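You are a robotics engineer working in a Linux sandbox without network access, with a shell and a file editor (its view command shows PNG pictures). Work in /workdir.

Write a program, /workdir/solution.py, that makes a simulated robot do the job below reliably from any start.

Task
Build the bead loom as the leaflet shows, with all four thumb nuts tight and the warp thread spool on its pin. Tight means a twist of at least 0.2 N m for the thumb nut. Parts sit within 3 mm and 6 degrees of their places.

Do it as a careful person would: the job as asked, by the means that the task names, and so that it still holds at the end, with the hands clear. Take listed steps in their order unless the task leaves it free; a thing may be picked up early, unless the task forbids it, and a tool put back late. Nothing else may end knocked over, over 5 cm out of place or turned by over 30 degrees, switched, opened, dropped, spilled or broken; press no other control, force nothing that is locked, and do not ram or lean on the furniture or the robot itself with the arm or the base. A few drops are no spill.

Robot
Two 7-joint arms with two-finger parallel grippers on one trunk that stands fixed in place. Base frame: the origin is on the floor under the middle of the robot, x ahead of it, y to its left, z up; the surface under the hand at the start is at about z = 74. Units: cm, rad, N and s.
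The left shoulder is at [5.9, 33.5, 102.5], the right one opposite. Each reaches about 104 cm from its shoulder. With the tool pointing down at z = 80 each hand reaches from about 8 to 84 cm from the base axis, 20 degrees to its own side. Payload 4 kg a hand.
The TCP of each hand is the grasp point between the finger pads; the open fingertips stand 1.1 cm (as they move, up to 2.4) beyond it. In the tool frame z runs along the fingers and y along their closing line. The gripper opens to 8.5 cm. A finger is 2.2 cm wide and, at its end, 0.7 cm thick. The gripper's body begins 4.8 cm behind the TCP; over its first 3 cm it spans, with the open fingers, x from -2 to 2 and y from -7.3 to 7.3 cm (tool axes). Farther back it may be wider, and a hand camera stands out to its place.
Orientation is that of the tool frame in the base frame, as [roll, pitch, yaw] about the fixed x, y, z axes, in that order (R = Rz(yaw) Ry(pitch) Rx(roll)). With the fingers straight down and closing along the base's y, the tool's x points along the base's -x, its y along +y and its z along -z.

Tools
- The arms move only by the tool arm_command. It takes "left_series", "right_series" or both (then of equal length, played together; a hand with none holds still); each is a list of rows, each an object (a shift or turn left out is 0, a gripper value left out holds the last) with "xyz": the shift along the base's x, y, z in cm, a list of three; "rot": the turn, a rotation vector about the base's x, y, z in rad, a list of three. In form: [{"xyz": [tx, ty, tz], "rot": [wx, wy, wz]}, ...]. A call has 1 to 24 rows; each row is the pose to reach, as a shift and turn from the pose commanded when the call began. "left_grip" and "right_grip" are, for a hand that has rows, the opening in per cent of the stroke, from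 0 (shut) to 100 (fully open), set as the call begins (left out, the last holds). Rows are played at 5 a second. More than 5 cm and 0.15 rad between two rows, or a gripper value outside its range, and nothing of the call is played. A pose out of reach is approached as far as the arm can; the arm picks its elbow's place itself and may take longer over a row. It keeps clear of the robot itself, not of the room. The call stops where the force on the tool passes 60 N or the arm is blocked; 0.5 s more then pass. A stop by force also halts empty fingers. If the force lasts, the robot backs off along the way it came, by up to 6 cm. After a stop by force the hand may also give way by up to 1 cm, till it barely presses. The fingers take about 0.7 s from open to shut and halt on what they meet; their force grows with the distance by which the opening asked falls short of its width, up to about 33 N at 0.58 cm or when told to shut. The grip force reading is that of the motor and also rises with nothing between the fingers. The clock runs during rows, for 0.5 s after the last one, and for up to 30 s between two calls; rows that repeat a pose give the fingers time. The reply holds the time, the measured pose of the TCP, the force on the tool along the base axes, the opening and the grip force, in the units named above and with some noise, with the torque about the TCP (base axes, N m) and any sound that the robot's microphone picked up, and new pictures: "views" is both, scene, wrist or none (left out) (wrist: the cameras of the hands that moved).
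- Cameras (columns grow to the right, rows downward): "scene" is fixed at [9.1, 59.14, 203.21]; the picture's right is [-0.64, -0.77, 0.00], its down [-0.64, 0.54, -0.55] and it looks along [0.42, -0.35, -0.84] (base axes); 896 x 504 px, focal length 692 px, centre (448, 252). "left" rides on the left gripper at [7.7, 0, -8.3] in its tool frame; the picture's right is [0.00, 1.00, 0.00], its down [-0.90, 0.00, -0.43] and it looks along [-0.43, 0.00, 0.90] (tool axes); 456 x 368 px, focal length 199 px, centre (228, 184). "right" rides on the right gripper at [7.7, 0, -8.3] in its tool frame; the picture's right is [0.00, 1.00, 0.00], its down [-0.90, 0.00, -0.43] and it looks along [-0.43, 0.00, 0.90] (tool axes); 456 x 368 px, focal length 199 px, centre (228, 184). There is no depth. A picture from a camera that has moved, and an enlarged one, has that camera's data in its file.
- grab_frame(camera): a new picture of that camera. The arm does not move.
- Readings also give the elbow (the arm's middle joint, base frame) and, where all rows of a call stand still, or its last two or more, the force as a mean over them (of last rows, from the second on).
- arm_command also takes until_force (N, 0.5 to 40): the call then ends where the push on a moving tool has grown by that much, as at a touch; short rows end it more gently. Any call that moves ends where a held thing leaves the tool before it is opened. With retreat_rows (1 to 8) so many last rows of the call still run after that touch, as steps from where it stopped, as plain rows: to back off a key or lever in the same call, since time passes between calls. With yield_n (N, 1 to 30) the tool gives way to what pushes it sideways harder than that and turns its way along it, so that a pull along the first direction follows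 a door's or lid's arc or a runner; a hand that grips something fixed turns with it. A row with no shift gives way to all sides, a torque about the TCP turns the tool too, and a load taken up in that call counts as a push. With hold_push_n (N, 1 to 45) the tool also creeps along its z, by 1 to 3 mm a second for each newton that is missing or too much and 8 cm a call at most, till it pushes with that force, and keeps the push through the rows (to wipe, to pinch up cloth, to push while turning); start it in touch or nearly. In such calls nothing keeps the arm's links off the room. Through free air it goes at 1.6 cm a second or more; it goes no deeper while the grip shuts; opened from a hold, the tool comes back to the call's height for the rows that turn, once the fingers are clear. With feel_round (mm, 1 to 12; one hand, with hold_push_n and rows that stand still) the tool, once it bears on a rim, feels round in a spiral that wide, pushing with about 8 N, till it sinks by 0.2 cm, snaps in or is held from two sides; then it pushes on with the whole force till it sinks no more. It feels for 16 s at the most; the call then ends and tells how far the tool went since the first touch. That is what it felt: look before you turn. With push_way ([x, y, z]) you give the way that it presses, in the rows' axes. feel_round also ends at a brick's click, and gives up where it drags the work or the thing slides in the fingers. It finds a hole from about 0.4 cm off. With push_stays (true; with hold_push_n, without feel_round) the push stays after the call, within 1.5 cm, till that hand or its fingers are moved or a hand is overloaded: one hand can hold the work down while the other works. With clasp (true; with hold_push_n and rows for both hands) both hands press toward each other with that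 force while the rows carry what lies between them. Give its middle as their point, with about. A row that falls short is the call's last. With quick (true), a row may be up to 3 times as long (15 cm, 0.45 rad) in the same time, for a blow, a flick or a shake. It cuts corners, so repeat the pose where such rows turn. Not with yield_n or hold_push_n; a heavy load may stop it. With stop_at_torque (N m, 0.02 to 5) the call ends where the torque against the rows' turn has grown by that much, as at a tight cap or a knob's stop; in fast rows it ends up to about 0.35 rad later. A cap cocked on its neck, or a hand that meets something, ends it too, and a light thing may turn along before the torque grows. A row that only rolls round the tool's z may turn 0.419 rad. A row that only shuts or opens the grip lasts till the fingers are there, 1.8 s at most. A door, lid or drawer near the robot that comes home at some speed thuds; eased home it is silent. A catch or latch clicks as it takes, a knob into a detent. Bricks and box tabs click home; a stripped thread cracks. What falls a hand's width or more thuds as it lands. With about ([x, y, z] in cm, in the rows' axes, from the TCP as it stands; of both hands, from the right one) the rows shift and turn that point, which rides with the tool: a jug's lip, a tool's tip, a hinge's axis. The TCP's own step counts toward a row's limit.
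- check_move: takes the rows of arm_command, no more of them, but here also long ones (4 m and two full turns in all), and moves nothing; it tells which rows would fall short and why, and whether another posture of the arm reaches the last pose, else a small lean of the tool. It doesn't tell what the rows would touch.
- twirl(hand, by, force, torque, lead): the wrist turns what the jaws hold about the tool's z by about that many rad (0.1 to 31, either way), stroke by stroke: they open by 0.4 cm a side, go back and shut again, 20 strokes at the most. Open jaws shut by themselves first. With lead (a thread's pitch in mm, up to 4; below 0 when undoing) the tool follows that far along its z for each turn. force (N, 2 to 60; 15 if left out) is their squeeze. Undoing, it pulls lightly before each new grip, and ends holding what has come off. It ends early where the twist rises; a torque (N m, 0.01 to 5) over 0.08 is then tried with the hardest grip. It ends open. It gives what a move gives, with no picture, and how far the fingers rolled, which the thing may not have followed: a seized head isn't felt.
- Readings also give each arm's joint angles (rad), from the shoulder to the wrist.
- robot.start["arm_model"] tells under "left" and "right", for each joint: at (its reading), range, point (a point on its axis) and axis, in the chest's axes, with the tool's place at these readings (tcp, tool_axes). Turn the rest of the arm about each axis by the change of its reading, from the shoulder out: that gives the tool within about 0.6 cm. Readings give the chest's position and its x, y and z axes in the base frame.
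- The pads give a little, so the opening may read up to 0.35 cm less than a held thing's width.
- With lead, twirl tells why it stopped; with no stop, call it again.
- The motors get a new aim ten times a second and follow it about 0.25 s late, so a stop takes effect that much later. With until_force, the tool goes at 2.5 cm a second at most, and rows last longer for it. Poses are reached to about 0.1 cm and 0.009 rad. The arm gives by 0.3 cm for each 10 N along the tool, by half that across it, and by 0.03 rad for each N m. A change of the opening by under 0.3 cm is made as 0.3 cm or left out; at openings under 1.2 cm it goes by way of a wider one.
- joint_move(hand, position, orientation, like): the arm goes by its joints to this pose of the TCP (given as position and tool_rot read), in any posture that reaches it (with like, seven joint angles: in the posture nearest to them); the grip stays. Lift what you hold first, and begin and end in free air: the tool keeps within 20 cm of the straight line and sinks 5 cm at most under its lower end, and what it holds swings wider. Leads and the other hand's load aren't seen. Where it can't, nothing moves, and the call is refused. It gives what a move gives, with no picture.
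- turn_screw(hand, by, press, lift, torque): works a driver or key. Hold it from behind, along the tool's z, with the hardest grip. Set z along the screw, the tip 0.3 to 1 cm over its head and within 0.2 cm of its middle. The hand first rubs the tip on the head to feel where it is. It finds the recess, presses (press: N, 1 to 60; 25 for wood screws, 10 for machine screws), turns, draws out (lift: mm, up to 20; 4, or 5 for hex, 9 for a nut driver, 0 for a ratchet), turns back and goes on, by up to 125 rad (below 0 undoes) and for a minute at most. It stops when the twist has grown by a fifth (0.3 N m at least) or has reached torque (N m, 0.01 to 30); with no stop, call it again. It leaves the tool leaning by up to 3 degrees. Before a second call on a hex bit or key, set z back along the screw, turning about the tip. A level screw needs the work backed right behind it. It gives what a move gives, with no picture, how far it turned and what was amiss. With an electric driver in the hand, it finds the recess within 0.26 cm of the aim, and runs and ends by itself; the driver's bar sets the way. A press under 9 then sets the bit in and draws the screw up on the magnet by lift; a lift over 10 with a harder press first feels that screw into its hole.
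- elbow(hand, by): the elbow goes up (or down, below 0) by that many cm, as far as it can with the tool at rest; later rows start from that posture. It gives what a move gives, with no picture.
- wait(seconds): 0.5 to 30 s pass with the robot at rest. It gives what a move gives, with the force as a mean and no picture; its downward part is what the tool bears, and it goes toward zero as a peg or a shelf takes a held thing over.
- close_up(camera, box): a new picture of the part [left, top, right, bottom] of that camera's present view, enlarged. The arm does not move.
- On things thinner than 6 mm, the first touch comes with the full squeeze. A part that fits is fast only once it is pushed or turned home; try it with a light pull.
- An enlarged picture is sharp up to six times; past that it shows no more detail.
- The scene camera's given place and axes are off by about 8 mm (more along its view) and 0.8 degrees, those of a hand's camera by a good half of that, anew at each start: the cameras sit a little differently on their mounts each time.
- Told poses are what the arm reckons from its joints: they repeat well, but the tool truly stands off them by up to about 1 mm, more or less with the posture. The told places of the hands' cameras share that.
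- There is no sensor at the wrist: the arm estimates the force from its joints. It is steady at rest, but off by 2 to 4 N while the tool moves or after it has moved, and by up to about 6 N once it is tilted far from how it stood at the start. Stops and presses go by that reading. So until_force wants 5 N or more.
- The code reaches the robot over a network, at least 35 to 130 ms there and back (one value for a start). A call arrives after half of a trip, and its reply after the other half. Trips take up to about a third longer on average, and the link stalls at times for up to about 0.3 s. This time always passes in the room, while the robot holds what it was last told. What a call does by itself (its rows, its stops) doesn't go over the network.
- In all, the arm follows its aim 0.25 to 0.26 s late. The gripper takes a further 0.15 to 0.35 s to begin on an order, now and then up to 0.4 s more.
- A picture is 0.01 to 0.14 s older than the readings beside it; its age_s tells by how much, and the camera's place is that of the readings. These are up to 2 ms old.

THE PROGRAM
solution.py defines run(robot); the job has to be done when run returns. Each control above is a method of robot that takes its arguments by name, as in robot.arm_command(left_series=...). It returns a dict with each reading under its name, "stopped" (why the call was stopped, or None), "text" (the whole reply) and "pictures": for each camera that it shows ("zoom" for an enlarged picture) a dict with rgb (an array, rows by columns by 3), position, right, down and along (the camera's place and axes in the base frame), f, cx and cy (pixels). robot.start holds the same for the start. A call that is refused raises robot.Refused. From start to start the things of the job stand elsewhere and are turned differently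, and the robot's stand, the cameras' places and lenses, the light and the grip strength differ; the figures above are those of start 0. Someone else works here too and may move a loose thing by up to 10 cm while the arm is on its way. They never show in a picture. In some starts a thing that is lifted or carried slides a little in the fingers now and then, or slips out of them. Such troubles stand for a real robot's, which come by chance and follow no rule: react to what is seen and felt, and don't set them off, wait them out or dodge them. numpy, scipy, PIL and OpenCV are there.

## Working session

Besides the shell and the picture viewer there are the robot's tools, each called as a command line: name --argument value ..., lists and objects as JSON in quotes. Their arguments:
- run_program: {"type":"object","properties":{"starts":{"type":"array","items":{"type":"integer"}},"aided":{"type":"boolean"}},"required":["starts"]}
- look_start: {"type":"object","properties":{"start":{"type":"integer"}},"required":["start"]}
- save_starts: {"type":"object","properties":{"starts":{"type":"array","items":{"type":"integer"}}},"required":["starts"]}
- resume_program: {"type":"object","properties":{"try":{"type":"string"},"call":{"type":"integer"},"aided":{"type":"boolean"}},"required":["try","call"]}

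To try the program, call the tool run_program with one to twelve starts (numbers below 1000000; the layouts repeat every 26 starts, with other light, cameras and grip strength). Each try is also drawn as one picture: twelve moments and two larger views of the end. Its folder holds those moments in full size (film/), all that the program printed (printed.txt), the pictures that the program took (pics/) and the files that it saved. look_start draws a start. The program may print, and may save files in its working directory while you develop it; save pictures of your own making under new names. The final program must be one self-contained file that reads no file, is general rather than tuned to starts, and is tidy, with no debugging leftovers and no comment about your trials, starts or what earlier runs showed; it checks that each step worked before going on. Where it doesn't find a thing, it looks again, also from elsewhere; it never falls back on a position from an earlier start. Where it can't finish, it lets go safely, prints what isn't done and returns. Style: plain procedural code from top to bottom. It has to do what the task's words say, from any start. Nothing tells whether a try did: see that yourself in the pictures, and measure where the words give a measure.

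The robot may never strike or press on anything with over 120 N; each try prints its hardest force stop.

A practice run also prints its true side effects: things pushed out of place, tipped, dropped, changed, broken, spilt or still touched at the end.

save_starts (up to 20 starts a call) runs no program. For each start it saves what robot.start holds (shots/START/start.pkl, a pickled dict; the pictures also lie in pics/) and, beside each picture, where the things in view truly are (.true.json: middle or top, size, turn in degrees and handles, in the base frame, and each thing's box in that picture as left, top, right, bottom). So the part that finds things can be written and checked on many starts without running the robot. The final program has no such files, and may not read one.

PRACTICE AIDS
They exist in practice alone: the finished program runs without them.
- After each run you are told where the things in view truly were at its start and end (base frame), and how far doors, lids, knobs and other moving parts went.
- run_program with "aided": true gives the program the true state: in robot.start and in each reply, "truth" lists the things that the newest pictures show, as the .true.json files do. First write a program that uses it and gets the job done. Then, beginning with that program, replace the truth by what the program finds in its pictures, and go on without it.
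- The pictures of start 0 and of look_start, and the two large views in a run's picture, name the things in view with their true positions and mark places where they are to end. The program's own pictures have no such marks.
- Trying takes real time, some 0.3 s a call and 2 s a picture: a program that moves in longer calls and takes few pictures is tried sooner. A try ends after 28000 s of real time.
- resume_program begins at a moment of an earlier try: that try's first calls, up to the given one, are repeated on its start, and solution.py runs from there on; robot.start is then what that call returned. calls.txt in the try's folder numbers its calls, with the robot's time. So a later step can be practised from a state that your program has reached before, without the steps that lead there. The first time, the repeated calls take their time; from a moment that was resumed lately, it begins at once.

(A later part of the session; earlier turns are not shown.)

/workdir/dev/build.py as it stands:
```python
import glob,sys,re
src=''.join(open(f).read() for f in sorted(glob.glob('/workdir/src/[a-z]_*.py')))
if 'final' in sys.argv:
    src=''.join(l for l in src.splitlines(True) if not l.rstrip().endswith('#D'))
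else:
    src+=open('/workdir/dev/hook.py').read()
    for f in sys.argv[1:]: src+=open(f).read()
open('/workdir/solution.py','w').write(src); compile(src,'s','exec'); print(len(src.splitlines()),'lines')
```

run_program --starts '[36,57,66,72]' --aided true

```text
start 36: the program ran to its end; ended at 2378 s after 664 calls; force stops 0; side effects: none; picture: runs/021_start36/film.png
truly, at the start (base frame, cm): loom base middle [68.4, 7.3, 77.9], turned -86.0 degrees; loom side middle [73.8, 43.8, 76.0], turned 1.0 degrees; loom top rail middle [67.4, 29.7, 74.6], turned -2.0 degrees; warp roller middle [73.0, -35.5, 75.3], turned -105.0 degrees; spring bridge middle [73.8, -19.7, 75.7], turned 95.0 degrees; loom side middle [70.2, 52.4, 76.0], turned -169.0 degrees; loom top rail middle [75.9, 35.5, 74.6], turned 3.0 degrees; warp roller middle [82.3, -17.7, 75.3], turned -1.0 degrees; spring bridge middle [61.1, -30.2, 75.7], turned 179.0 degrees; warp thread spool middle [83.4, 5.7, 76.6], turned -135.0 degrees; thumb nut middle [55.5, -7.8, 74.8], turned -17.0 degrees; thumb nut middle [82.7, 17.1, 74.8], turned -4.0 degrees; thumb nut middle [56.1, -0.6, 74.8], turned 156.0 degrees; thumb nut middle [59.8, -17.7, 74.8], turned 90.0 degrees
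truly, at the end (base frame, cm): loom base middle [65.8, 8.2, 77.9], turned -90.0 degrees; loom side middle [70.4, 11.0, 77.8], turned -90.0 degrees; loom top rail middle [70.4, 11.0, 80.4], turned -90.0 degrees; warp roller middle [66.0, -1.4, 79.3], turned -90.0 degrees; spring bridge middle [65.9, 1.8, 80.3], turned 90.0 degrees; loom side middle [61.4, 11.0, 77.8], turned 90.0 degrees; loom top rail middle [61.4, 11.0, 80.4], turned -90.0 degrees; warp roller middle [66.0, 23.5, 79.3], turned -90.0 degrees; spring bridge middle [65.9, 20.2, 80.3], turned 90.0 degrees; warp thread spool middle [65.9, -7.0, 78.4], turned -68.0 degrees; thumb nut middle [70.3, 15.4, 81.8], turned 99.0 degrees; thumb nut middle [61.3, 15.4, 81.8], turned 18.0 degrees; thumb nut middle [70.3, 6.4, 81.8], turned -112.0 degrees; thumb nut middle [61.3, 6.4, 81.8], turned -162.0 degrees
The loom is built.

start 57: the program ran to its end; ended at 2225 s after 684 calls; force stops 0; side effects: none; picture: runs/021_start57/film.png
truly, at the start (base frame, cm): loom base middle [65.5, 8.5, 77.9], turned -86.0 degrees; loom side middle [76.8, 42.6, 76.0], turned 11.0 degrees; loom top rail middle [64.1, 33.7, 74.6], turned 172.0 degrees; warp roller middle [64.4, -33.8, 75.3], turned 21.0 degrees; spring bridge middle [62.5, -16.3, 75.7], turned 79.0 degrees; loom side middle [69.2, 50.1, 76.0], turned 1.0 degrees; loom top rail middle [61.2, 55.7, 74.6], turned 8.0 degrees; warp roller middle [84.3, -27.9, 75.3], turned -169.0 degrees; spring bridge middle [78.6, -2.5, 75.7], turned -22.0 degrees; warp thread spool middle [51.3, -5.5, 76.6], turned 85.0 degrees; thumb nut middle [78.1, 8.1, 74.8], turned 21.0 degrees; thumb nut middle [58.6, -22.0, 74.8], turned -73.0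 degrees; thumb nut middle [53.1, -26.8, 74.8], turned 172.0 degrees; thumb nut middle [53.8, 9.0, 74.8], turned -28.0 degrees
truly, at the end (base frame, cm): loom base middle [65.6, 8.7, 77.9], turned -86.0 degrees; loom side middle [60.9, 11.2, 77.8], turned -86.0 degrees; loom top rail middle [69.9, 11.8, 80.4], turned 94.0 degrees; warp roller middle [66.3, -1.0, 79.3], turned 94.0 degrees; spring bridge middle [66.1, 2.3, 80.3], turned 94.0 degrees; loom side middle [69.9, 11.8, 77.8], turned -86.0 degrees; loom top rail middle [60.9, 11.2, 80.4], turned -86.0 degrees; warp roller middle [64.6, 24.0, 79.3], turned -86.0 degrees; spring bridge middle [64.9, 20.7, 80.3], turned -86.0 degrees; warp thread spool middle [66.7, -6.4, 78.4], turned 76.0 degrees; thumb nut middle [61.2, 6.7, 81.8], turned 116.0 degrees; thumb nut middle [69.5, 16.3, 81.8], turned 52.0 degrees; thumb nut middle [60.6, 15.6, 81.8], turned 168.0 degrees; thumb nut middle [70.2, 7.3, 81.8], turned 67.0 degrees
The loom is built.

start 66: the program ran to its end; ended at 1752 s after 481 calls; force stops 0; side effects: none; picture: runs/021_start66/film.png
truly, at the start (base frame, cm): loom base middle [63.8, 11.8, 77.9], turned -86.0 degrees; loom side middle [58.1, 47.2, 76.0], turned 180.0 degrees; loom top rail middle [60.2, 33.5, 74.6], turned 0.0 degrees; warp roller middle [78.2, 18.9, 75.3], turned -155.0 degrees; spring bridge middle [48.0, -11.0, 75.7], turned -11.0 degrees; loom side middle [63.3, 59.2, 76.0], turned 154.0 degrees; loom top rail middle [73.6, 41.5, 74.6], turned -5.0 degrees; warp roller middle [71.6, -29.7, 75.3], turned -13.0 degrees; spring bridge middle [48.0, 3.4, 75.7], turned 49.0 degrees; warp thread spool middle [58.6, -21.4, 76.6], turned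 111.0 degrees; thumb nut middle [45.7, 17.3, 74.8], turned -83.0 degrees; thumb nut middle [48.2, 21.9, 74.8], turned 97.0 degrees; thumb nut middle [49.1, 27.9, 74.8], turned 166.0 degrees; thumb nut middle [59.9, -12.1, 74.8], turned -154.0 degrees
truly, at the end (base frame, cm): loom base middle [63.9, 11.9, 77.9], turned -87.0 degrees; loom side middle [68.3, 14.9, 77.8], turned 93.0 degrees; loom top rail middle [59.3, 14.4, 80.4], turned -87.0 degrees; warp roller middle [63.2, 27.1, 79.3], turned -86.0 degrees; spring bridge middle [63.4, 23.8, 80.3], turned 93.0 degrees; loom side middle [59.3, 14.4, 77.8], turned 93.0 degrees; loom top rail middle [68.3, 14.9, 80.4], turned -87.0 degrees; warp roller middle [64.7, 2.2, 79.3], turned -87.0 degrees; spring bridge middle [64.4, 5.4, 80.3], turned 93.0 degrees; warp thread spool middle [64.8, -3.3, 78.4], turned 125.0 degrees; thumb nut middle [59.5, 9.9, 81.8], turned 2.0 degrees; thumb nut middle [68.5, 10.4, 81.8], turned 172.0 degrees; thumb nut middle [68.0, 19.4, 81.8], turned -116.0 degrees; thumb nut middle [59.0, 18.8, 81.8], turned -52.0 degrees
The loom is built.

start 72: the program ran to its end; ended at 1550 s after 448 calls; force stops 0; side effects: none; picture: runs/021_start72/film.png
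truly, at the start (base frame, cm): loom base middle [59.6, 12.7, 77.9], turned -88.0 degrees; loom side middle [58.2, 43.6, 76.0], turned 5.0 degrees; loom top rail middle [58.9, 34.7, 74.6], turned 0.0 degrees; warp roller middle [79.7, -8.3, 75.3], turned 147.0 degrees; spring bridge middle [46.2, -8.9, 75.7], turned 42.0 degrees; loom side middle [56.6, 54.5, 76.0], turned -7.0 degrees; loom top rail middle [60.2, 38.7, 74.6], turned 0.0 degrees; warp roller middle [60.4, -15.0, 75.3], turned -128.0 degrees; spring bridge middle [58.2, -28.3, 75.7], turned -114.0 degrees; warp thread spool middle [76.6, -21.9, 76.6], turned -16.0 degrees; thumb nut middle [71.3, 27.7, 74.8], turned 42.0 degrees; thumb nut middle [73.3, 20.6, 74.8], turned -98.0 degrees; thumb nut middle [47.1, -20.2, 74.8], turned -174.0 degrees; thumb nut middle [48.4, 2.0, 74.8], turned 40.0 degrees; loom leaflet middle [91.0, 22.7, 87.3], turned -103.0 degrees
truly, at the end (base frame, cm): loom base middle [59.6, 13.3, 77.9], turned -93.0 degrees; loom side middle [64.3, 15.9, 77.8], turned -93.0 degrees; loom top rail middle [64.3, 15.9, 80.4], turned -93.0 degrees; warp roller middle [60.3, 28.6, 79.3], turned 87.0 degrees; spring bridge middle [59.2, 7.0, 80.3], turned 87.0 degrees; loom side middle [55.3, 16.4, 77.8], turned -93.0 degrees; loom top rail middle [55.3, 16.4, 80.4], turned -93.0 degrees; warp roller middle [59.0, 3.6, 79.3], turned -93.0 degrees; spring bridge middle [60.2, 25.3, 80.3], turned -93.0 degrees; warp thread spool middle [58.8, -1.8, 78.4], turned 2.0 degrees; thumb nut middle [63.9, 11.3, 81.8], turned 113.0 degrees; thumb nut middle [55.5, 20.8, 81.8], turned -22.0 degrees; thumb nut middle [55.0, 11.8, 81.8], turned -63.0 degrees; thumb nut middle [64.5, 20.3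, 81.8], turned 142.0 degrees
The loom is built.
```

```bash
cd /workdir; grep -hE "twirl|hard stroke" runs/021_start36/log.txt | cut -c1-220; echo; grep -hE "twirl|hard stroke" runs/021_start72/log.txt | cut -c1-220; for s in 36 57 66 72; do echo == $s; grep -E "Trying|stray|inspected|SOUND|cpu|SLID" runs/021_start$s/log.txt | cut -c1-250; done
```

```text
[297 667]    twirl [70.39  6.37 83.95] 83.80  [([70.4, 6.3, 82.1], 7.0)]
[300 739]    twirl [70.4   6.39 83.76] 83.80  [([70.4, 6.3, 81.8], 116.0)]
[303 765]    twirl [70.38  6.39 83.93] 83.80 the twist at the wrist rose to the torque asked for [([70.4, 6.3, 81.8], -94.0)]
[309 794]    hard stroke 22.6 0.19 [([70.4, 6.3, 81.8], -101.0)]
[316 822]    hard stroke 22.6 0.21 [([70.4, 6.3, 81.8], -104.0)]
[323 851]    hard stroke 23.0 0.23 [([70.4, 6.3, 81.8], -106.0)]
[330 880]    hard stroke 22.8 0.25 [([70.4, 6.3, 81.8], -108.0)]
[337 908]    hard stroke 22.8 0.27 [([70.4, 6.3, 81.8], -110.0)]
[344 937]    hard stroke 23.0 0.29 [([70.4, 6.3, 81.8], -111.0)]
[351 967]    hard stroke 22.5 0.31 [([70.4, 6.3, 81.8], -112.0)]
[354 985]    twirl [70.42  6.45 83.99] 83.80 the twist at the wrist rose to the torque asked for [([70.4, 6.4, 81.8], -112.0)]
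[382 1093]    twirl [70.37 15.42 84.03] 83.81  [([70.3, 15.4, 82.1], -153.0)]
[385 1166]    twirl [70.33 15.43 83.68] 83.81  [([70.3, 15.4, 81.8], -52.0)]
[388 1191]    twirl [70.33 15.41 83.86] 83.81 the twist at the wrist rose to the torque asked for [([70.3, 15.4, 81.8], 119.0)]
[394 1218]    hard stroke 23.4 0.19 [([70.3, 15.4, 81.8], 109.0)]
[401 1246]    hard stroke 23.2 0.21 [([70.3, 15.4, 81.8], 106.0)]
[408 1275]    hard stroke 22.6 0.23 [([70.3, 15.4, 81.8], 104.0)]
[415 1304]    hard stroke 23.1 0.25 [([70.3, 15.4, 81.8], 102.0)]
[422 1332]    hard stroke 22.9 0.27 [([70.3, 15.4, 81.8], 101.0)]
[429 1361]    hard stroke 22.9 0.29 [([70.3, 15.4, 81.8], 100.0)]
[436 1390]    hard stroke 22.8 0.31 [([70.3, 15.4, 81.8], 99.0)]
[439 1408]    twirl [70.32 15.44 83.97] 83.81 the twist at the wrist rose to the torque asked for [([70.3, 15.4, 81.8], 99.0)]
[468 1518]    twirl [61.43  6.39 84.06] 83.81  [([61.4, 6.3, 82.1], -54.0)]
[471 1590]    twirl [61.4   6.34 83.66] 83.81  [([61.4, 6.3, 81.8], 62.0)]
[474 1615]    twirl [61.44  6.31 84.02] 83.81 the twist at the wrist rose to the torque asked for [([61.4, 6.3, 81.8], -142.0)]
[480 1642]    hard stroke 22.8 0.19 [([61.4, 6.3, 81.8], -150.0)]
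[487 1672]    hard stroke 22.7 0.21 [([61.4, 6.3, 81.8], -153.0)]
[494 1701]    hard stroke 22.8 0.23 [([61.4, 6.3, 81.8], -156.0)]
[501 1730]    hard stroke 22.5 0.25 [([61.4, 6.3, 81.8], -158.0)]
[508 1759]    hard stroke 22.4 0.27 [([61.4, 6.3, 81.8], -159.0)]
[515 1788]    hard stroke 22.6 0.29 [([61.4, 6.3, 81.8], -161.0)]
[522 1816]    hard stroke 23.0 0.31 [([61.4, 6.3, 81.8], -162.0)]
[525 1834]    twirl [61.43  6.23 83.96] 83.81 the twist at the wrist rose to the torque asked for [([61.4, 6.3, 81.8], -162.0)]
[569 1988]    twirl [61.33 15.4  83.91] 83.81  [([61.3, 15.4, 82.1], -86.0)]
[572 2069]    twirl [61.37 15.49 83.68] 83.81 the twist at the wrist rose to the torque asked for [([61.3, 15.4, 81.8], 34.0)]
[578 2097]    hard stroke 22.7 0.19 [([61.3, 15.4, 81.8], 28.0)]
[585 2126]    hard stroke 22.7 0.21 [([61.3, 15.4, 81.8], 26.0)]
[592 2154]    hard stroke 22.7 0.23 [([61.3, 15.4, 81.8], 24.0)]
[599 2183]    hard stroke 22.8 0.25 [([61.3, 15.4, 81.8], 22.0)]
[606 2212]    hard stroke 22.6 0.27 [([61.3, 15.4, 81.8], 21.0)]
[613 2240]    hard stroke 22.9 0.29 [([61.3, 15.4, 81.8], 19.0)]
[620 2269]    hard stroke 22.5 0.31 [([61.3, 15.4, 81.8], 18.0)]
[623 2300]    twirl [61.2  15.49 84.  ] 83.81 the twist at the wrist rose to the torque asked for [([61.3, 15.4, 81.8], 18.0)]

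[262 573]    twirl [64.25 11.22 83.96] 83.80  [([64.2, 11.2, 82.1], -149.0)]
[265 646]    twirl [64.31 11.19 83.76] 83.80  [([64.2, 11.2, 81.8], -59.0)]
[268 672]    twirl [64.29 11.17 84.11] 83.80 the twist at the wrist rose to the torque asked for [([64.2, 11.2, 81.8], 140.0)]
[274 698]    hard stroke 38.0 0.30 [([64.2, 11.2, 81.8], 113.0)]
[277 716]    twirl [64.31 11.2  83.95] 83.80 the twist at the wrist rose to the torque asked for [([64.3, 11.2, 81.8], 113.0)]
[305 822]    twirl [64.69 20.24 84.12] 83.81  [([64.6, 20.2, 82.1], -124.0)]
[308 896]    twirl [64.68 20.23 83.66] 83.81  [([64.7, 20.2, 81.8], -34.0)]
[311 921]    twirl [64.72 20.22 83.94] 83.81 the twist at the wrist rose to the torque asked for [([64.7, 20.2, 81.8], 158.0)]
[317 946]    hard stroke 37.7 0.30 [([64.7, 20.2, 81.8], 142.0)]
[320 964]    twirl [64.68 20.25 83.9 ] 83.81 the twist at the wrist rose to the torque asked for [([64.7, 20.2, 81.8], 143.0)]
[349 1088]    twirl [55.22 11.72 84.08] 83.81  [([55.2, 11.7, 82.1], -128.0)]
[352 1160]    twirl [55.21 11.76 83.61] 83.81  [([55.2, 11.7, 81.8], -29.0)]
[355 1179]    twirl [55.2  11.69 84.  ] 83.81 the twist at the wrist rose to the torque asked for [([55.2, 11.7, 81.8], -41.0)]
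[361 1204]    hard stroke 38.0 0.30 [([55.1, 11.8, 81.9], -63.0)]
[364 1223]    twirl [55.08 11.76 83.96] 83.81 the twist at the wrist rose to the torque asked for [([55.0, 11.8, 81.8], -63.0)]
[394 1338]    twirl [55.54 20.81 84.  ] 83.81  [([55.5, 20.8, 82.1], 45.0)]
[397 1412]    twirl [55.5  20.83 83.79] 83.81  [([55.5, 20.8, 81.8], 113.0)]
[400 1437]    twirl [55.51 20.79 83.78] 83.81 the twist at the wrist rose to the torque asked for [([55.5, 20.8, 81.8], -13.0)]
[406 1462]    hard stroke 37.4 0.31 [([55.5, 20.8, 81.8], -22.0)]
[409 1480]    twirl [55.5  20.78 84.08] 83.81 the twist at the wrist rose to the torque asked for [([55.5, 20.8, 81.8], -22.0)]
== 36
[211 448] Trying again: the fingers didn't get hold of the rail.
[661 2373]    inspected [('side', 0.86), ('side', 0.61), ('roller', 1.0), ('roller', 1.0), ('bridge', 0.86), ('bridge', 0.85), ('rail', 0.96), ('rail', 0.96), ('nut', 1.0), ('nut', 1.0), ('nut', 1.0), ('nut', 0.98), ('spool', 0.83)]
[664 2378] cpu 84
== 57
[54 160] Trying again: the side has slipped out of the fingers.
[331 873] Trying again: the nut has slipped out of the fingers.
[552 1752] Trying again: the nut has slipped out of the fingers.
[681 2219]    inspected [('side', 0.78), ('side', 0.64), ('roller', 1.0), ('roller', 1.0), ('bridge', 0.78), ('bridge', 0.79), ('rail', 0.95), ('rail', 0.97), ('nut', 1.0), ('nut', 1.0), ('nut', 1.0), ('nut', 1.0), ('spool', 0.84)]
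[684 2225] cpu 120
== 66
[478 1746]    inspected [('side', 0.96), ('side', 0.64), ('roller', 0.99), ('roller', 0.99), ('bridge', 0.89), ('bridge', 0.83), ('rail', 0.97), ('rail', 0.98), ('nut', 0.99), ('nut', 0.99), ('nut', 0.99), ('nut', 1.0), ('spool', 0.86)]
[481 1752] cpu 71
== 72
[445 1545]    inspected [('side', 0.76), ('side', 0.67), ('roller', 0.99), ('roller', 0.99), ('bridge', 0.81), ('bridge', 0.85), ('rail', 0.96), ('rail', 0.95), ('nut', 1.0), ('nut', 1.0), ('nut', 1.0), ('nut', 0.99), ('spool', 0.86)]
[448 1550] cpu 72
```

```bash
cd /workdir && cp -r src src_021 && sed -i "s/_drops = {[^}]*}/_drops = {'side': 1, 'roller': 2, 'bridge': 2, 'rail': 1, 'nut': 2, 'spool': 1}/" dev/drops.py && python3 dev/build.py dev/drops.py
```

```text
1939 lines
```

run_program --starts '[27,37,40,43,33,35]' --aided true

```text
start 27: the program ran to its end; ended at 2073 s after 902 calls; force stops 0; side effects: none; picture: runs/022_start27/film.png
truly, at the start (base frame, cm): loom base middle [62.8, 9.9, 77.9], turned -93.0 degrees; loom side middle [60.9, 44.8, 76.0], turned -2.0 degrees; loom top rail middle [68.3, 33.7, 74.6], turned 2.0 degrees; warp roller middle [76.0, -16.6, 75.3], turned 126.0 degrees; spring bridge middle [74.7, -37.5, 75.7], turned -67.0 degrees; loom side middle [65.0, 57.9, 76.0], turned 171.0 degrees; loom top rail middle [65.6, 38.5, 74.6], turned 1.0 degrees; warp roller middle [77.3, -1.7, 75.3], turned 156.0 degrees; spring bridge middle [60.7, -18.4, 75.7], turned -59.0 degrees; warp thread spool middle [49.4, -16.7, 76.6], turned -20.0 degrees; thumb nut middle [48.5, 24.8, 74.8], turned -58.0 degrees; thumb nut middle [76.4, 16.4, 74.8], turned -85.0 degrees; thumb nut middle [81.8, 12.0, 74.8], turned 160.0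 degrees; thumb nut middle [49.3, 13.1, 74.8], turned -26.0 degrees
truly, at the end (base frame, cm): loom base middle [62.8, 10.0, 77.9], turned -93.0 degrees; loom side middle [58.4, 13.0, 77.8], turned -93.0 degrees; loom top rail middle [58.5, 13.0, 80.4], turned -93.0 degrees; warp roller middle [63.6, 25.3, 79.3], turned 87.0 degrees; spring bridge middle [62.5, 3.6, 80.3], turned -93.0 degrees; loom side middle [67.5, 12.5, 77.8], turned 87.0 degrees; loom top rail middle [67.4, 12.5, 80.4], turned -93.0 degrees; warp roller middle [62.4, 0.3, 79.3], turned -93.0 degrees; spring bridge middle [63.4, 22.0, 80.3], turned -93.0 degrees; warp thread spool middle [62.1, -5.2, 78.4], turned -31.0 degrees; thumb nut middle [51.2, 11.3, 75.1], turned 87.0 degrees; thumb nut middle [67.7, 17.0, 81.8], turned -7.0 degrees; thumb nut middle [81.8, 12.0, 74.8], turned 160.0 degrees; thumb nut middle [51.2, 17.3, 74.8], turned 6.0 degrees
The loom is built.

start 37: the program ran to its end; ended at 1106 s after 490 calls; force stops 0; side effects: none; picture: runs/022_start37/film.png
truly, at the start (base frame, cm): loom base middle [59.1, -2.8, 77.9], turned -88.0 degrees; loom side middle [55.8, 31.7, 76.0], turned 0.0 degrees; loom top rail middle [57.4, 18.4, 74.6], turned -1.0 degrees; warp roller middle [54.1, -28.6, 75.3], turned 97.0 degrees; spring bridge middle [52.4, -38.1, 75.7], turned -59.0 degrees; loom side middle [58.4, 44.3, 76.0], turned 147.0 degrees; loom top rail middle [63.8, 26.7, 74.6], turned -179.0 degrees; warp roller middle [69.6, -30.0, 75.3], turned 53.0 degrees; spring bridge middle [70.5, -43.9, 75.7], turned -136.0 degrees; warp thread spool middle [53.7, -45.6, 76.6], turned -26.0 degrees; thumb nut middle [45.3, 12.0, 74.8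], turned 24.0 degrees; thumb nut middle [73.3, -21.1, 74.8], turned -163.0 degrees; thumb nut middle [74.3, -11.6, 74.8], turned -42.0 degrees; thumb nut middle [47.5, -14.2, 74.8], turned 147.0 degrees
truly, at the end (base frame, cm): loom base middle [59.2, -2.8, 77.9], turned -88.0 degrees; loom side middle [63.6, 0.2, 77.8], turned -88.0 degrees; loom top rail middle [57.4, 18.4, 74.6], turned -1.0 degrees; warp roller middle [59.6, -12.4, 79.3], turned -88.0 degrees; spring bridge middle [58.5, 0.1, 76.5], turned 153.0 degrees; loom side middle [54.6, -0.1, 77.8], turned 92.0 degrees; loom top rail middle [63.8, 26.7, 74.6], turned -179.0 degrees; warp roller middle [58.7, 12.5, 79.3], turned -88.0 degrees; spring bridge middle [70.5, -43.9, 75.7], turned -136.0 degrees; warp thread spool middle [53.7, -45.6, 76.6], turned -26.0 degrees; thumb nut middle [45.3, 12.0, 74.8], turned 24.0 degrees; thumb nut middle [73.3, -21.1, 74.8], turned -163.0 degrees; thumb nut middle [47.5, -14.2, 74.8], turned 147.0 degrees
The loom isn't finished: a bridge couldn't be fitted; a bridge isn't fitted; a bridge isn't fitted; a rail isn't fitted; a rail isn't fitted; a nut isn't fitted; a spool isn't fitted.

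start 40: the program ran to its end; ended at 651 s after 263 calls; force stops 0; side effects: none; picture: runs/022_start40/film.png
truly, at the start (base frame, cm): loom base middle [63.8, 11.8, 77.9], turned -86.0 degrees; loom side middle [58.1, 47.2, 76.0], turned 180.0 degrees; loom top rail middle [60.2, 33.5, 74.6], turned 0.0 degrees; warp roller middle [78.2, 18.9, 75.3], turned -155.0 degrees; spring bridge middle [48.0, -11.0, 75.7], turned -11.0 degrees; loom side middle [63.3, 59.2, 76.0], turned 154.0 degrees; loom top rail middle [73.6, 41.5, 74.6], turned -5.0 degrees; warp roller middle [71.6, -29.7, 75.3], turned -13.0 degrees; spring bridge middle [48.0, 3.4, 75.7], turned 49.0 degrees; warp thread spool middle [58.6, -21.4, 76.6], turned 111.0 degrees; thumb nut middle [45.7, 17.3, 74.8], turned -83.0 degrees; thumb nut middle [48.2, 21.9, 74.8], turned 97.0 degrees; thumb nut middle [49.1, 27.9, 74.8], turned 166.0 degrees; thumb nut middle [59.9, -12.1, 74.8], turned -154.0 degrees
truly, at the end (base frame, cm): loom base middle [63.8, 11.8, 77.9], turned -86.0 degrees; loom side middle [73.4, 14.7, 74.8], turned 96.0 degrees; loom top rail middle [60.2, 33.5, 74.6], turned 0.0 degrees; warp roller middle [78.3, 18.9, 75.3], turned -156.0 degrees; spring bridge middle [48.0, -11.0, 75.7], turned -11.0 degrees; loom side middle [68.1, 14.9, 77.8], turned 94.0 degrees; loom top rail middle [73.6, 41.5, 74.6], turned -5.0 degrees; warp roller middle [71.6, -29.7, 75.3], turned -13.0 degrees; spring bridge middle [48.0, 3.4, 75.7], turned 49.0 degrees; warp thread spool middle [58.6, -21.4, 76.6], turned 111.0 degrees; thumb nut middle [45.7, 17.3, 74.8], turned -83.0 degrees; thumb nut middle [48.2, 21.9, 74.8], turned 97.0 degrees; thumb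 nut middle [49.1, 27.9, 74.8], turned 166.0 degrees; thumb nut middle [59.9, -12.1, 74.8], turned -154.0 degrees
The loom isn't finished: a side couldn't be fitted; a side isn't fitted; a roller isn't fitted; a roller isn't fitted; a bridge isn't fitted; a bridge isn't fitted; a rail isn't fitted; a rail isn't fitted; a nut isn't fitted; a spool isn't fitted.

start 43: the program ran to its end; ended at 644 s after 261 calls; force stops 0; side effects: none; picture: runs/022_start43/film.png
truly, at the start (base frame, cm): loom base middle [67.6, 11.7, 77.9], turned -80.0 degrees; loom side middle [68.8, 45.2, 76.0], turned -172.0 degrees; loom top rail middle [65.2, 33.5, 74.6], turned 0.0 degrees; warp roller middle [80.3, -13.4, 75.3], turned -83.0 degrees; spring bridge middle [50.9, -25.6, 75.7], turned -61.0 degrees; loom side middle [62.8, 59.9, 76.0], turned 36.0 degrees; loom top rail middle [68.9, 37.6, 74.6], turned -2.0 degrees; warp roller middle [63.9, -19.5, 75.3], turned -147.0 degrees; spring bridge middle [79.6, -25.2, 75.7], turned 87.0 degrees; warp thread spool middle [64.4, -33.5, 76.6], turned 111.0 degrees; thumb nut middle [48.0, 12.0, 74.8], turned 83.0 degrees; thumb nut middle [54.8, 10.5, 74.8], turned 174.0 degrees; thumb nut middle [50.3, -4.2, 74.8], turned -147.0 degrees; thumb nut middle [49.9, -10.9, 74.8], turned -160.0 degrees
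truly, at the end (base frame, cm): loom base middle [67.6, 11.7, 77.9], turned -80.0 degrees; loom side middle [77.3, 16.7, 74.8], turned 104.0 degrees; loom top rail middle [65.2, 33.5, 74.6], turned 0.0 degrees; warp roller middle [80.3, -13.4, 75.3], turned -83.0 degrees; spring bridge middle [50.9, -25.6, 75.7], turned -61.0 degrees; loom side middle [71.7, 15.3, 77.8], turned -80.0 degrees; loom top rail middle [68.9, 37.6, 74.6], turned -2.0 degrees; warp roller middle [63.9, -19.5, 75.3], turned -147.0 degrees; spring bridge middle [79.6, -25.2, 75.7], turned 87.0 degrees; warp thread spool middle [64.4, -33.5, 76.6], turned 111.0 degrees; thumb nut middle [48.0, 12.0, 74.8], turned 83.0 degrees; thumb nut middle [54.8, 10.5, 74.8], turned 174.0 degrees; thumb nut middle [50.3, -4.2, 74.8], turned -147.0 degrees; thumb nut middle [49.9, -10.9, 74.8], turned -160.0 degrees
The loom isn't finished: a side couldn't be fitted; a side isn't fitted; a roller isn't fitted; a roller isn't fitted; a bridge isn't fitted; a bridge isn't fitted; a rail isn't fitted; a rail isn't fitted; a nut isn't fitted; a spool isn't fitted.

start 33: the program ran to its end; ended at 2591 s after 1147 calls; force stops 0; side effects: lm nut2 on the floor; picture: runs/022_start33/film.png
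truly, at the start (base frame, cm): loom base middle [66.2, 2.3, 77.9], turned 96.0 degrees; loom side middle [62.8, 34.7, 76.0], turned -1.0 degrees; loom top rail middle [65.2, 23.5, 74.6], turned 0.0 degrees; warp roller middle [75.0, -26.9, 75.3], turned -81.0 degrees; spring bridge middle [53.0, -29.3, 75.7], turned -119.0 degrees; loom side middle [61.7, 48.9, 76.0], turned -33.0 degrees; loom top rail middle [63.6, 29.3, 74.6], turned -1.0 degrees; warp roller middle [83.5, -32.7, 75.3], turned 90.0 degrees; spring bridge middle [49.9, -11.3, 75.7], turned -124.0 degrees; warp thread spool middle [63.1, -43.7, 76.6], turned 121.0 degrees; thumb nut middle [80.5, 3.3, 74.8], turned 176.0 degrees; thumb nut middle [52.3, -0.2, 74.8], turned 64.0 degrees; thumb nut middle [54.6, 13.6, 74.8], turned -166.0 degrees; thumb nut middle [49.6, 18.7, 74.8], turned 141.0 degrees
truly, at the end (base frame, cm): loom base middle [64.4, 2.0, 77.9], turned 98.0 degrees; loom side middle [60.4, -1.4, 77.8], turned -83.0 degrees; loom top rail middle [60.4, -1.4, 80.4], turned -83.0 degrees; warp roller middle [66.5, -13.2, 79.3], turned -82.0 degrees; spring bridge middle [66.0, -9.9, 80.3], turned -82.0 degrees; loom side middle [69.3, -0.2, 77.8], turned -82.0 degrees; loom top rail middle [69.3, -0.2, 80.4], turned -83.0 degrees; warp roller middle [63.4, 11.7, 79.3], turned -82.0 degrees; spring bridge middle [63.6, 8.3, 80.3], turned -82.0 degrees; warp thread spool middle [62.5, 17.1, 78.4], turned -128.0 degrees; thumb nut middle [80.5, 3.3, 74.8], turned 176.0 degrees; thumb nut middle [54.3, 6.0, 74.8], turned 116.0 degrees; thumb nut middle [45.3, -56.6, 0.8], turned -58.0 degrees; thumb nut middle [61.0, -5.8, 81.8], turned -145.0 degrees
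The loom is built.

start 35: the program ran to its end; ended at 1953 s after 835 calls; force stops 0; side effects: none; picture: runs/022_start35/film.png
truly, at the start (base frame, cm): loom base middle [53.8, 3.1, 77.9], turned -90.0 degrees; loom side middle [50.7, 45.1, 76.0], turned 2.0 degrees; loom top rail middle [52.8, 27.2, 74.6], turned -6.0 degrees; warp roller middle [70.8, -35.6, 75.3], turned 80.0 degrees; spring bridge middle [44.2, -39.1, 75.7], turned -84.0 degrees; loom side middle [47.1, 56.7, 76.0], turned -166.0 degrees; loom top rail middle [55.6, 38.2, 74.6], turned -5.0 degrees; warp roller middle [65.1, -19.3, 75.3], turned 167.0 degrees; spring bridge middle [45.2, -21.4, 75.7], turned 131.0 degrees; warp thread spool middle [42.2, -7.7, 76.6], turned 102.0 degrees; thumb nut middle [43.5, 16.1, 74.8], turned 170.0 degrees; thumb nut middle [36.0, 3.4, 74.8], turned -55.0 degrees; thumb nut middle [65.3, 15.7, 74.8], turned -26.0 degrees; thumb nut middle [42.3, -2.2, 74.8], turned 104.0 degrees; loom leaflet middle [83.0, 13.6, 87.3], turned -86.0 degrees
truly, at the end (base frame, cm): loom base middle [53.7, 1.8, 77.9], turned -91.0 degrees; loom side middle [58.3, 4.5, 77.8], turned -91.0 degrees; loom top rail middle [49.3, 4.6, 80.4], turned 89.0 degrees; warp roller middle [53.7, -7.9, 79.3], turned 89.0 degrees; spring bridge middle [53.9, 13.8, 80.3], turned -91.0 degrees; loom side middle [49.3, 4.6, 77.8], turned 90.0 degrees; loom top rail middle [58.3, 4.5, 80.4], turned -91.0 degrees; warp roller middle [53.9, 17.1, 79.3], turned -91.0 degrees; spring bridge middle [53.7, -4.6, 80.3], turned -91.0 degrees; warp thread spool middle [53.6, -13.4, 78.4], turned 74.0 degrees; thumb nut middle [41.0, 5.0, 75.3], turned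 -83.0 degrees; thumb nut middle [36.0, 3.4, 74.8], turned -55.0 degrees; thumb nut middle [43.2, 9.6, 75.3], turned 76.0 degrees; thumb nut middle [58.3, 9.0, 81.8], turned -126.0 degrees
The loom is built.
```

```bash
cd /workdir; for s in 27 33 35; do echo "=== $s"; grep -E "DROP|stray |Trying|relay|rests" runs/022_start$s/log.txt | cut -c1-190; done
```

```text
=== 27
[57 168] DROP side [([68.9, 10.0, 77.8], -92.0, 0)]
[57 168] Trying again: dropped on purpose.
[77 218]    stray side [68.977  9.978 77.824] 0.94 0.00 1.53
[77 218] relay left side [68.977  9.978 77.824] -> [76.998 44.995] cost 12.1 False 0.002575190699909001 0.002575190699909001
[110 299]    rests side [77.011 45.001 76.   ] 0.97 0 2.74
[140 353] Trying again: the side has slipped out of the fingers.
[159 394]    rests side [77.147 45.262 76.   ] 0.97 0 2.74
[182 438] relay right roller [ 76.073 -16.65   75.269] -> [ 75. -17.] cost 0.9 True 0 0
[210 501] DROP roller [([62.3, 26.2, 77.0], 169.0, 45)]
[210 501] Trying again: dropped on purpose.
[230 539]    stray roller [62.334 26.284 77.022] 0.96 0.33 1.41
[230 539] relay left roller [62.334 26.284 77.022] -> [63. 45.] cost 13.6 False 0.3268499796347992 0.3268499796347992
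[252 587]    rests roller [62.963 44.971 75.269] 0.98 0 0.21
[286 651] DROP roller [([64.8, -1.0, 80.5], -134.0, 129)]
[286 651] Trying again: dropped on purpose.
[306 696]    stray roller [64.954 -1.044 80.497] 0.97 0.63 2.82
[306 696] relay left roller [64.954 -1.044 80.497] -> [51. -1.] cost 11.4 False 0.6335888383772438 0.6335888383772438
[330 761]    rests roller [51.169 -0.894 75.269] 0.96 0 1.63
[365 830] DROP bridge [([62.1, 22.0, 80.4], 87.0, 99)]
[365 830] Trying again: dropped on purpose.
[386 875]    stray bridge [62.755 22.273 80.562] 0.16 -1.46 0.04
[386 875] relay left bridge [62.755 22.273 80.562] -> [63.061 43.286] cost 13.9 False -1.462746190278834 -1.462746190278834
[418 943]    rests bridge [62.414 45.363 74.7  ] 0.93 1.5707963267948966 -3.10
[438 978] relay left bridge [62.414 45.363 74.7  ] -> [63. 45.] cost 3.6 False 1.5707963267948966 0
[474 1052]    rests bridge [62.945 44.986 75.675] 0.88 0 0.04
[490 1086] DROP bridge [([63.8, 3.9, 81.5], -81.0, 0), ([63.4, 21.9, 80.3], -93.0, 0)]
[490 1086] Trying again: dropped on purpose.
[509 1126]    stray bridge [64.717  3.914 81.675] 0.18 0.04 0.16
[509 1126] relay left bridge [64.717  3.914 81.675] -> [49.073  3.009] cost 11.2 False 0.04297254363852007 0.04297254363852007
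[541 1196]    rests bridge [48.982  3.919 75.675] 0.86 0 1.70
[575 1256] DROP rail [([66.8, 11.3, 82.5], -97.0, 1)]
[575 1256] Trying again: dropped on purpose.
[595 1300]    stray rail [66.84  10.81  83.287] 0.91 1.99 1.45
[595 1300] relay left rail [66.84  10.81  83.287] -> [66.948 44.453] cost 11.2 False 1.9860259089983683 1.9860259089983683
[628 1372]    rests rail [66.518 45.095 74.6  ] 0.99 0 3.05
[682 1461] DROP nut [([48.5, 24.8, 74.8], -58.0, 0), ([76.4, 16.4, 74.8], -85.0, 0), ([81.8, 12.0, 74.8], 160.0, 0), ([63.5, 17.3, 76.6], 82.0, 180)]
[682 1461] Trying again: dropped on purpose.
[702 1502]    stray nut [63.736 17.22  76.912] 0.77 0.92 -2.18
[702 1502] relay left nut [63.736 17.22  76.912] -> [50.851 16.381] cost 14.2 False 0.92 0.92
[725 1556] DROP nut [([64.2, 11.6, 76.6], 25.0, 0), ([76.4, 16.4, 74.8], -85.0, 0), ([81.8, 12.0, 74.8], 160.0, 0), ([51.2, 17.3, 74.8], 6.0, 180)]
[725 1556] Trying again: dropped on purpose.
[745 1597]    stray nut [64.122 11.575 76.912] 0.81 0.92 1.46
[745 1597] relay left nut [64.122 11.575 76.912] -> [51. 11.] cost 0.9 False 0.92 0
[777 1673]    rests nut [51.242 11.198 75.162] 0.92 0.92 -0.95
[777 1673] relay left nut [76.568 16.372 74.8  ] -> [75. 25.] cost 0.9 False 0 0
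[840 1948] DROP spool [([60.5, -2.9, 78.4], -21.0, 0)]
[840 1948] Trying again: dropped on purpose.
[858 1983]    stray spool [60.639 -2.875 78.25 ] 0.73 0.00 -2.86
[858 1983] relay right spool [60.639 -2.875 78.25 ] -> [51. -3.] cost 0.0 True 0 0
=== 33
[43 132] relay left nut [54.501 13.651 74.8  ] -> [51. 13.] cost 0.0 True 0 0
[84 214] DROP side [([62.5, 3.4, 76.6], -66.0, 90)]
[84 214] Trying again: dropped on purpose.
[104 259]    stray side [62.515  3.43  76.666] 0.92 -1.57 2.00
[104 259] relay left side [62.515  3.43  76.666] -> [78.358 48.468] cost 14.3 False -1.5682678251667668 -1.5682678251667668
[137 345]    rests side [76.99  46.985 74.8  ] 0.96 1.5707963267948966 -0.75
[158 383] relay left side [76.996 46.982 74.8  ] -> [78.913 49.18 ] cost 3.3 False 1.5707963267948966 0.1
[195 462]    rests side [78.927 49.192 76.   ] 0.98 0 0.46
[229 527] DROP roller [([63.7, -7.2, 80.2], 20.0, 79)]
[229 527] Trying again: dropped on purpose.
[249 566]    stray roller [63.606 -7.253 80.175] 0.97 -0.42 0.78
[249 566] relay right roller [63.606 -7.253 80.175] -> [ 75. -19.] cost 15.2 False -0.4200759909086244 -0.4200759909086244
[271 618]    rests roller [ 74.828 -18.705  75.269] 0.97 0 0.78
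[304 677] DROP roller [([62.8, 13.2, 79.2], -137.0, 90)]
[304 677] Trying again: dropped on purpose.
[325 723]    stray roller [62.746 13.205 79.226] 0.94 -1.51 -2.40
[325 723] relay left roller [62.746 13.205 79.226] -> [63. 35.] cost 11.2 False -1.5106451219140484 -1.5106451219140484
[347 775]    rests roller [63.095 34.943 75.269] 0.97 0 -0.06
[381 838] DROP bridge [([65.3, 0.5, 78.4], -178.0, 117)]
[381 838] Trying again: dropped on purpose.
[401 878]    stray bridge [65.063  0.351 78.094] 0.16 -2.00 0.98
[401 878] relay right bridge [65.063  0.351 78.094] -> [54.541 -9.294] cost 11.4 False -1.9991106872910294 -1.9991106872910294
[434 955]    rests bridge [52.593 -8.722 74.7  ] 0.94 1.5707963267948966 -1.79
[459 1000] relay right bridge [52.593 -8.722 74.7  ] -> [ 52.597 -10.745] cost 3.9 False 1.5707963267948966 0.28
[497 1080]    rests bridge [ 52.512 -10.666  75.675] 0.94 0 1.01
[511 1109] DROP bridge [([66.1, -9.8, 80.3], -82.0, 0), ([62.0, 8.0, 79.3], 144.0, 90)]
[511 1109] Trying again: dropped on purpose.
[529 1144]    stray bridge [62.393  7.726 79.249] 0.19 -1.48 -0.66
[529 1144] relay left bridge [62.393  7.726 79.249] -> [75.951 13.64 ] cost 15.7 False -1.478743709569487 -1.478743709569487
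[561 1214]    rests bridge [76.78  15.144 74.7  ] 0.95 1.5707963267948966 2.49
[561 1214] relay left bridge [76.78  15.144 74.7  ] -> [77.894 15.525] cost 12.1 False 1.5707963267948966 1.5707963267948966
[575 1243] relay left bridge [77.  17.  74.7] -> [77. 17.] cost 3.6 False 1.5707963267948966 0
[613 1319]    rests bridge [77.091 16.975 75.675] 0.94 0 0.49
[646 1374] DROP rail [([66.4, -0.7, 82.7], -75.0, 0)]
[646 1374] Trying again: dropped on purpose.
[665 1417]    stray rail [65.712  1.512 82.831] 0.78 1.25 -1.31
[665 1417] relay left rail [65.712  1.512 82.831] -> [67.063 35.566] cost 11.2 False 1.2494932224801498 1.2494932224801498
[698 1488]    rests rail [69.338 34.647 74.6  ] 0.99 0 3.03
[755 1589] DROP nut [([80.5, 3.3, 74.8], 176.0, 0), ([65.4, 0.3, 76.6], 92.0, 180), ([51.0, 13.0, 74.8], -164.0, 0)]
[755 1589] Trying again: dropped on purpose.
[775 1631]    stray nut [65.176  0.165 76.912] 0.85 0.92 1.81
[775 1631] relay left nut [65.176  0.165 76.912] -> [53.  5.] cost 0.9 False 0.92 0
[808 1711]    rests nut [54.321  5.933 74.8  ] 0.91 3.141592653589793 -2.90
[821 1739] DROP nut [([54.3, 6.0, 74.8], 116.0, 180)]
[821 1739] Trying again: dropped on purpose.
[841 1780]    stray nut [63.425 11.605 81.779] 0.78 1.57 0.03
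[841 1780] relay left nut [63.425 11.605 81.779] -> [50.994 13.221] cost 2.5 False 1.5707963267948966 0.28
[848 1802] Trying again: the fingers didn't get hold of the nut.
[954 2172] DROP spool [([65.0, 10.2, 82.7], -146.0, 29)]
[954 2172] Trying again: dropped on purpose.
[975 2217]    stray spool [65.043 10.18  82.811] 0.82 0.51 0.12
[1011 2299] relay left spool [64.979 10.196 82.811] -> [50.808 12.214] cost 11.4 False 0.5140342114349362 0.5140342114349362
[1043 2366]    rests spool [51.068 11.388 76.5  ] 0.88 0 -0.03
[1053 2388]    stray nut [62.861 11.738 81.653] 0.88 0.92 -2.82
[1053 2388] relay left nut [62.861 11.738 81.653] -> [51. 19.] cost 1.5 False 0.92 0
[1058 2407] Trying again: the fingers didn't get hold of the nut.
=== 35
[57 170] DROP side [([54.6, 6.6, 77.8], -118.0, 0)]
[57 170] Trying again: dropped on purpose.
[77 218]    stray side [54.58   6.645 77.826] 0.97 -0.01 1.08
[77 218] relay left side [54.58   6.645 77.826] -> [53.001 33.02 ] cost 11.2 False -0.009932413542844543 -0.009932413542844543
[110 301]    rests side [52.995 33.023 76.   ] 0.97 0 3.08
[166 412] DROP roller [([54.6, 19.9, 78.1], 12.0, 50)]
[166 412] Trying again: dropped on purpose.
[187 458]    stray roller [54.565 19.971 78.162] 0.97 0.06 2.19
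[187 458] relay left roller [54.565 19.971 78.162] -> [55. 33.] cost 11.2 False 0.05588918567735923 0.05588918567735923
[210 514]    rests roller [55.092 33.039 75.269] 0.96 0 2.99
[244 579] DROP roller [([55.6, 1.2, 81.1], 65.0, 71), ([53.9, 18.5, 79.3], 90.0, 45)]
[244 579] Trying again: dropped on purpose.
[262 616]    stray roller [55.548  1.156 81.056] 0.95 1.57 2.65
[262 616] relay left roller [55.548  1.156 81.056] -> [67.  5.] cost 11.2 False 1.571711011636099 1.571711011636099
[285 670]    rests roller [67.448  5.207 75.269] 0.97 0 1.84
[319 737] DROP bridge [([54.2, 13.9, 78.1], -178.0, 113)]
[319 737] Trying again: dropped on purpose.
[340 784]    stray bridge [54.165 13.999 78.294] 0.15 -1.83 -0.87
[340 784] relay left bridge [54.165 13.999 78.294] -> [65.405  4.507] cost 12.1 False -1.82550557221906 -1.82550557221906
[372 861]    rests bridge [67.548  5.172 74.7  ] 0.90 1.5707963267948966 1.82
[394 899] relay left bridge [67.548  5.172 74.7  ] -> [68.519  2.182] cost 11.2 False 1.5707963267948966 1.5707963267948966
[409 934] relay right bridge [67.   3.  74.7] -> [ 68.941 -11.473] cost 3.9 False 1.5707963267948966 0.28
[448 1015]    rests bridge [ 68.977 -11.578  75.675] 0.94 0 3.02
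[460 1037] DROP bridge [([53.9, 15.2, 80.3], -90.0, 0), ([55.3, -0.3, 80.4], 99.0, 36)]
[460 1037] Trying again: dropped on purpose.
[478 1073]    stray bridge [55.313 -0.376 80.402] 0.23 -0.05 0.24
[478 1073] relay left bridge [55.313 -0.376 80.402] -> [65.091  2.988] cost 11.2 False -0.05306358446011142 -0.05306358446011142
[511 1148]    rests bridge [65.027  3.016 75.675] 0.84 0 1.44
[545 1208] DROP rail [([63.2, 9.3, 74.6], -86.0, 180)]
[545 1208] Trying again: dropped on purpose.
[563 1249]    rests rail [63.207  9.343 74.6  ] 0.98 0 1.64
[584 1286] relay left rail [63.207  9.343 74.6  ] -> [55. 27.] cost 3.6 False 0 0
[631 1372] DROP nut [([43.5, 16.1, 74.8], 170.0, 0), ([36.0, 3.4, 74.8], -55.0, 0), ([55.5, 11.8, 77.1], 100.0, 90), ([42.3, -2.2, 74.8], 104.0, 0)]
[631 1372] Trying again: dropped on purpose.
[651 1412]    stray nut [55.507 11.856 77.021] 0.93 1.57 1.74
[651 1412] relay left nut [55.507 11.856 77.021] -> [42.221  9.183] cost 19.7 False 1.5707963267948966 1.5707963267948966
[674 1465] DROP nut [([55.7, 4.8, 77.1], -83.0, 90), ([36.0, 3.4, 74.8], -55.0, 0), ([43.2, 9.6, 75.3], 76.0, 90), ([42.3, -2.2, 74.8], 104.0, 0)]
[674 1465] Trying again: dropped on purpose.
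[692 1502]    stray nut [55.764  4.882 77.02 ] 0.91 1.57 1.70
[692 1502] relay left nut [55.764  4.882 77.02 ] -> [40.207  4.897] cost 12.1 False 1.5707963267948966 1.5707963267948966
[752 1777] DROP spool [([53.2, -4.8, 82.7], 63.0, 31)]
[752 1777] Trying again: dropped on purpose.
[770 1813]    stray spool [53.183 -4.817 82.869] 0.87 0.56 3.14
[770 1813] relay right spool [53.183 -4.817 82.869] -> [ 64.993 -10.333] cost 11.2 False 0.5624625424592629 0.5624625424592629
[802 1888]    rests spool [64.881 -9.353 76.5  ] 0.90 0 -0.14
```

```bash
cd /workdir && for s in 37 40 43; do echo "=== $s"; grep -E "DROP|stray|Trying|relay|rests" runs/022_start$s/log.txt | cut -c1-200 | awk '{a[NR]=$0} /DROP/{l=NR} END{for(i=l;i<=l+14&&i<=NR;i++)print a[i]}'; done
```

```text
=== 37
[314 691] DROP bridge [([58.5, 0.1, 76.5], 153.0, 90)]
[314 691] Trying again: dropped on purpose.
[332 728]    strays bridge [(array([58.5,  0. , 76.7]), 0.248), (array([58.4,  0.1, 76.4]), 0.235)]
[332 728]    stray bridge [58.497  0.018 76.699] 0.25 1.38 -1.74
[332 728] Trying again: no hand can get at the bridge where it has fallen.
[353 779]    strays bridge [(array([58.6, -0.1, 76.5]), 0.169), (array([58.5, -0.2, 76.5]), 0.166)]
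[353 779]    stray bridge [58.567 -0.066 76.533] 0.17 1.57 -1.74
[353 779] Trying again: no hand can get at the bridge where it has fallen.
[373 828]    strays bridge [(array([58.5,  0.1, 76.5]), 0.184), (array([58.5, -0.3, 76.6]), 0.171)]
[373 828]    stray bridge [58.485  0.054 76.485] 0.18 1.52 -1.75
[373 828] Trying again: no hand can get at the bridge where it has fallen.
[393 877]    strays bridge [(array([58.6,  0.1, 76.4]), 0.179), (array([58.4, -0.8, 76.4]), 0.174)]
[393 877]    stray bridge [58.579  0.071 76.382] 0.18 -1.58 1.37
[393 877] Trying again: no hand can get at the bridge where it has fallen.
[411 921]    strays bridge [(array([58.5,  0. , 76.5]), 0.169), (array([58.6, -0. , 76.6]), 0.165)]
=== 40
[57 168] DROP side [([73.4, 14.7, 74.8], 96.0, 90)]
[57 168] Trying again: dropped on purpose.
[75 212]    rests side [73.36  14.721 74.8  ] 0.97 1.5707963267948966 1.68
[98 254] Trying again: no hand can bring a side to its seat.
[116 296]    rests side [73.36  14.725 74.8  ] 0.97 1.5707963267948966 1.68
[116 296] Trying again: no hand can bring a side to its seat.
[134 340]    rests side [73.357 14.727 74.8  ] 0.97 1.5707963267948966 1.68
[134 340] Trying again: no hand can bring a side to its seat.
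[152 383]    rests side [73.362 14.726 74.8  ] 0.97 1.5707963267948966 1.68
[152 383] Trying again: no hand can bring a side to its seat.
[170 427]    rests side [73.367 14.715 74.8  ] 0.97 1.5707963267948966 1.68
[170 427] Trying again: no hand can bring a side to its seat.
[188 470]    rests side [73.362 14.731 74.8  ] 0.97 1.5707963267948966 1.68
[188 470] Trying again: no hand can bring a side to its seat.
[206 513]    rests side [73.375 14.721 74.8  ] 0.96 1.5707963267948966 1.68
=== 43
[57 168] DROP side [([77.3, 16.7, 74.8], 104.0, 90)]
[57 168] Trying again: dropped on purpose.
[75 210]    rests side [77.372 16.686 74.8  ] 0.95 1.5707963267948966 1.82
[96 247] Trying again: no hand can bring a side to its seat.
[114 289]    rests side [77.374 16.716 74.8  ] 0.97 1.5707963267948966 1.82
[114 289] Trying again: no hand can bring a side to its seat.
[132 332]    rests side [77.382 16.692 74.8  ] 0.97 1.5707963267948966 1.82
[132 332] Trying again: no hand can bring a side to its seat.
[150 375]    rests side [77.363 16.704 74.8  ] 0.97 1.5707963267948966 1.82
[150 375] Trying again: no hand can bring a side to its seat.
[168 419]    rests side [77.372 16.718 74.8  ] 0.97 1.5707963267948966 1.82
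[168 419] Trying again: no hand can bring a side to its seat.
[186 464]    rests side [77.38  16.712 74.8  ] 0.96 1.5707963267948966 1.82
[186 464] Trying again: no hand can bring a side to its seat.
[204 507]    rests side [77.377 16.703 74.8  ] 0.97 1.5707963267948966 1.82
```

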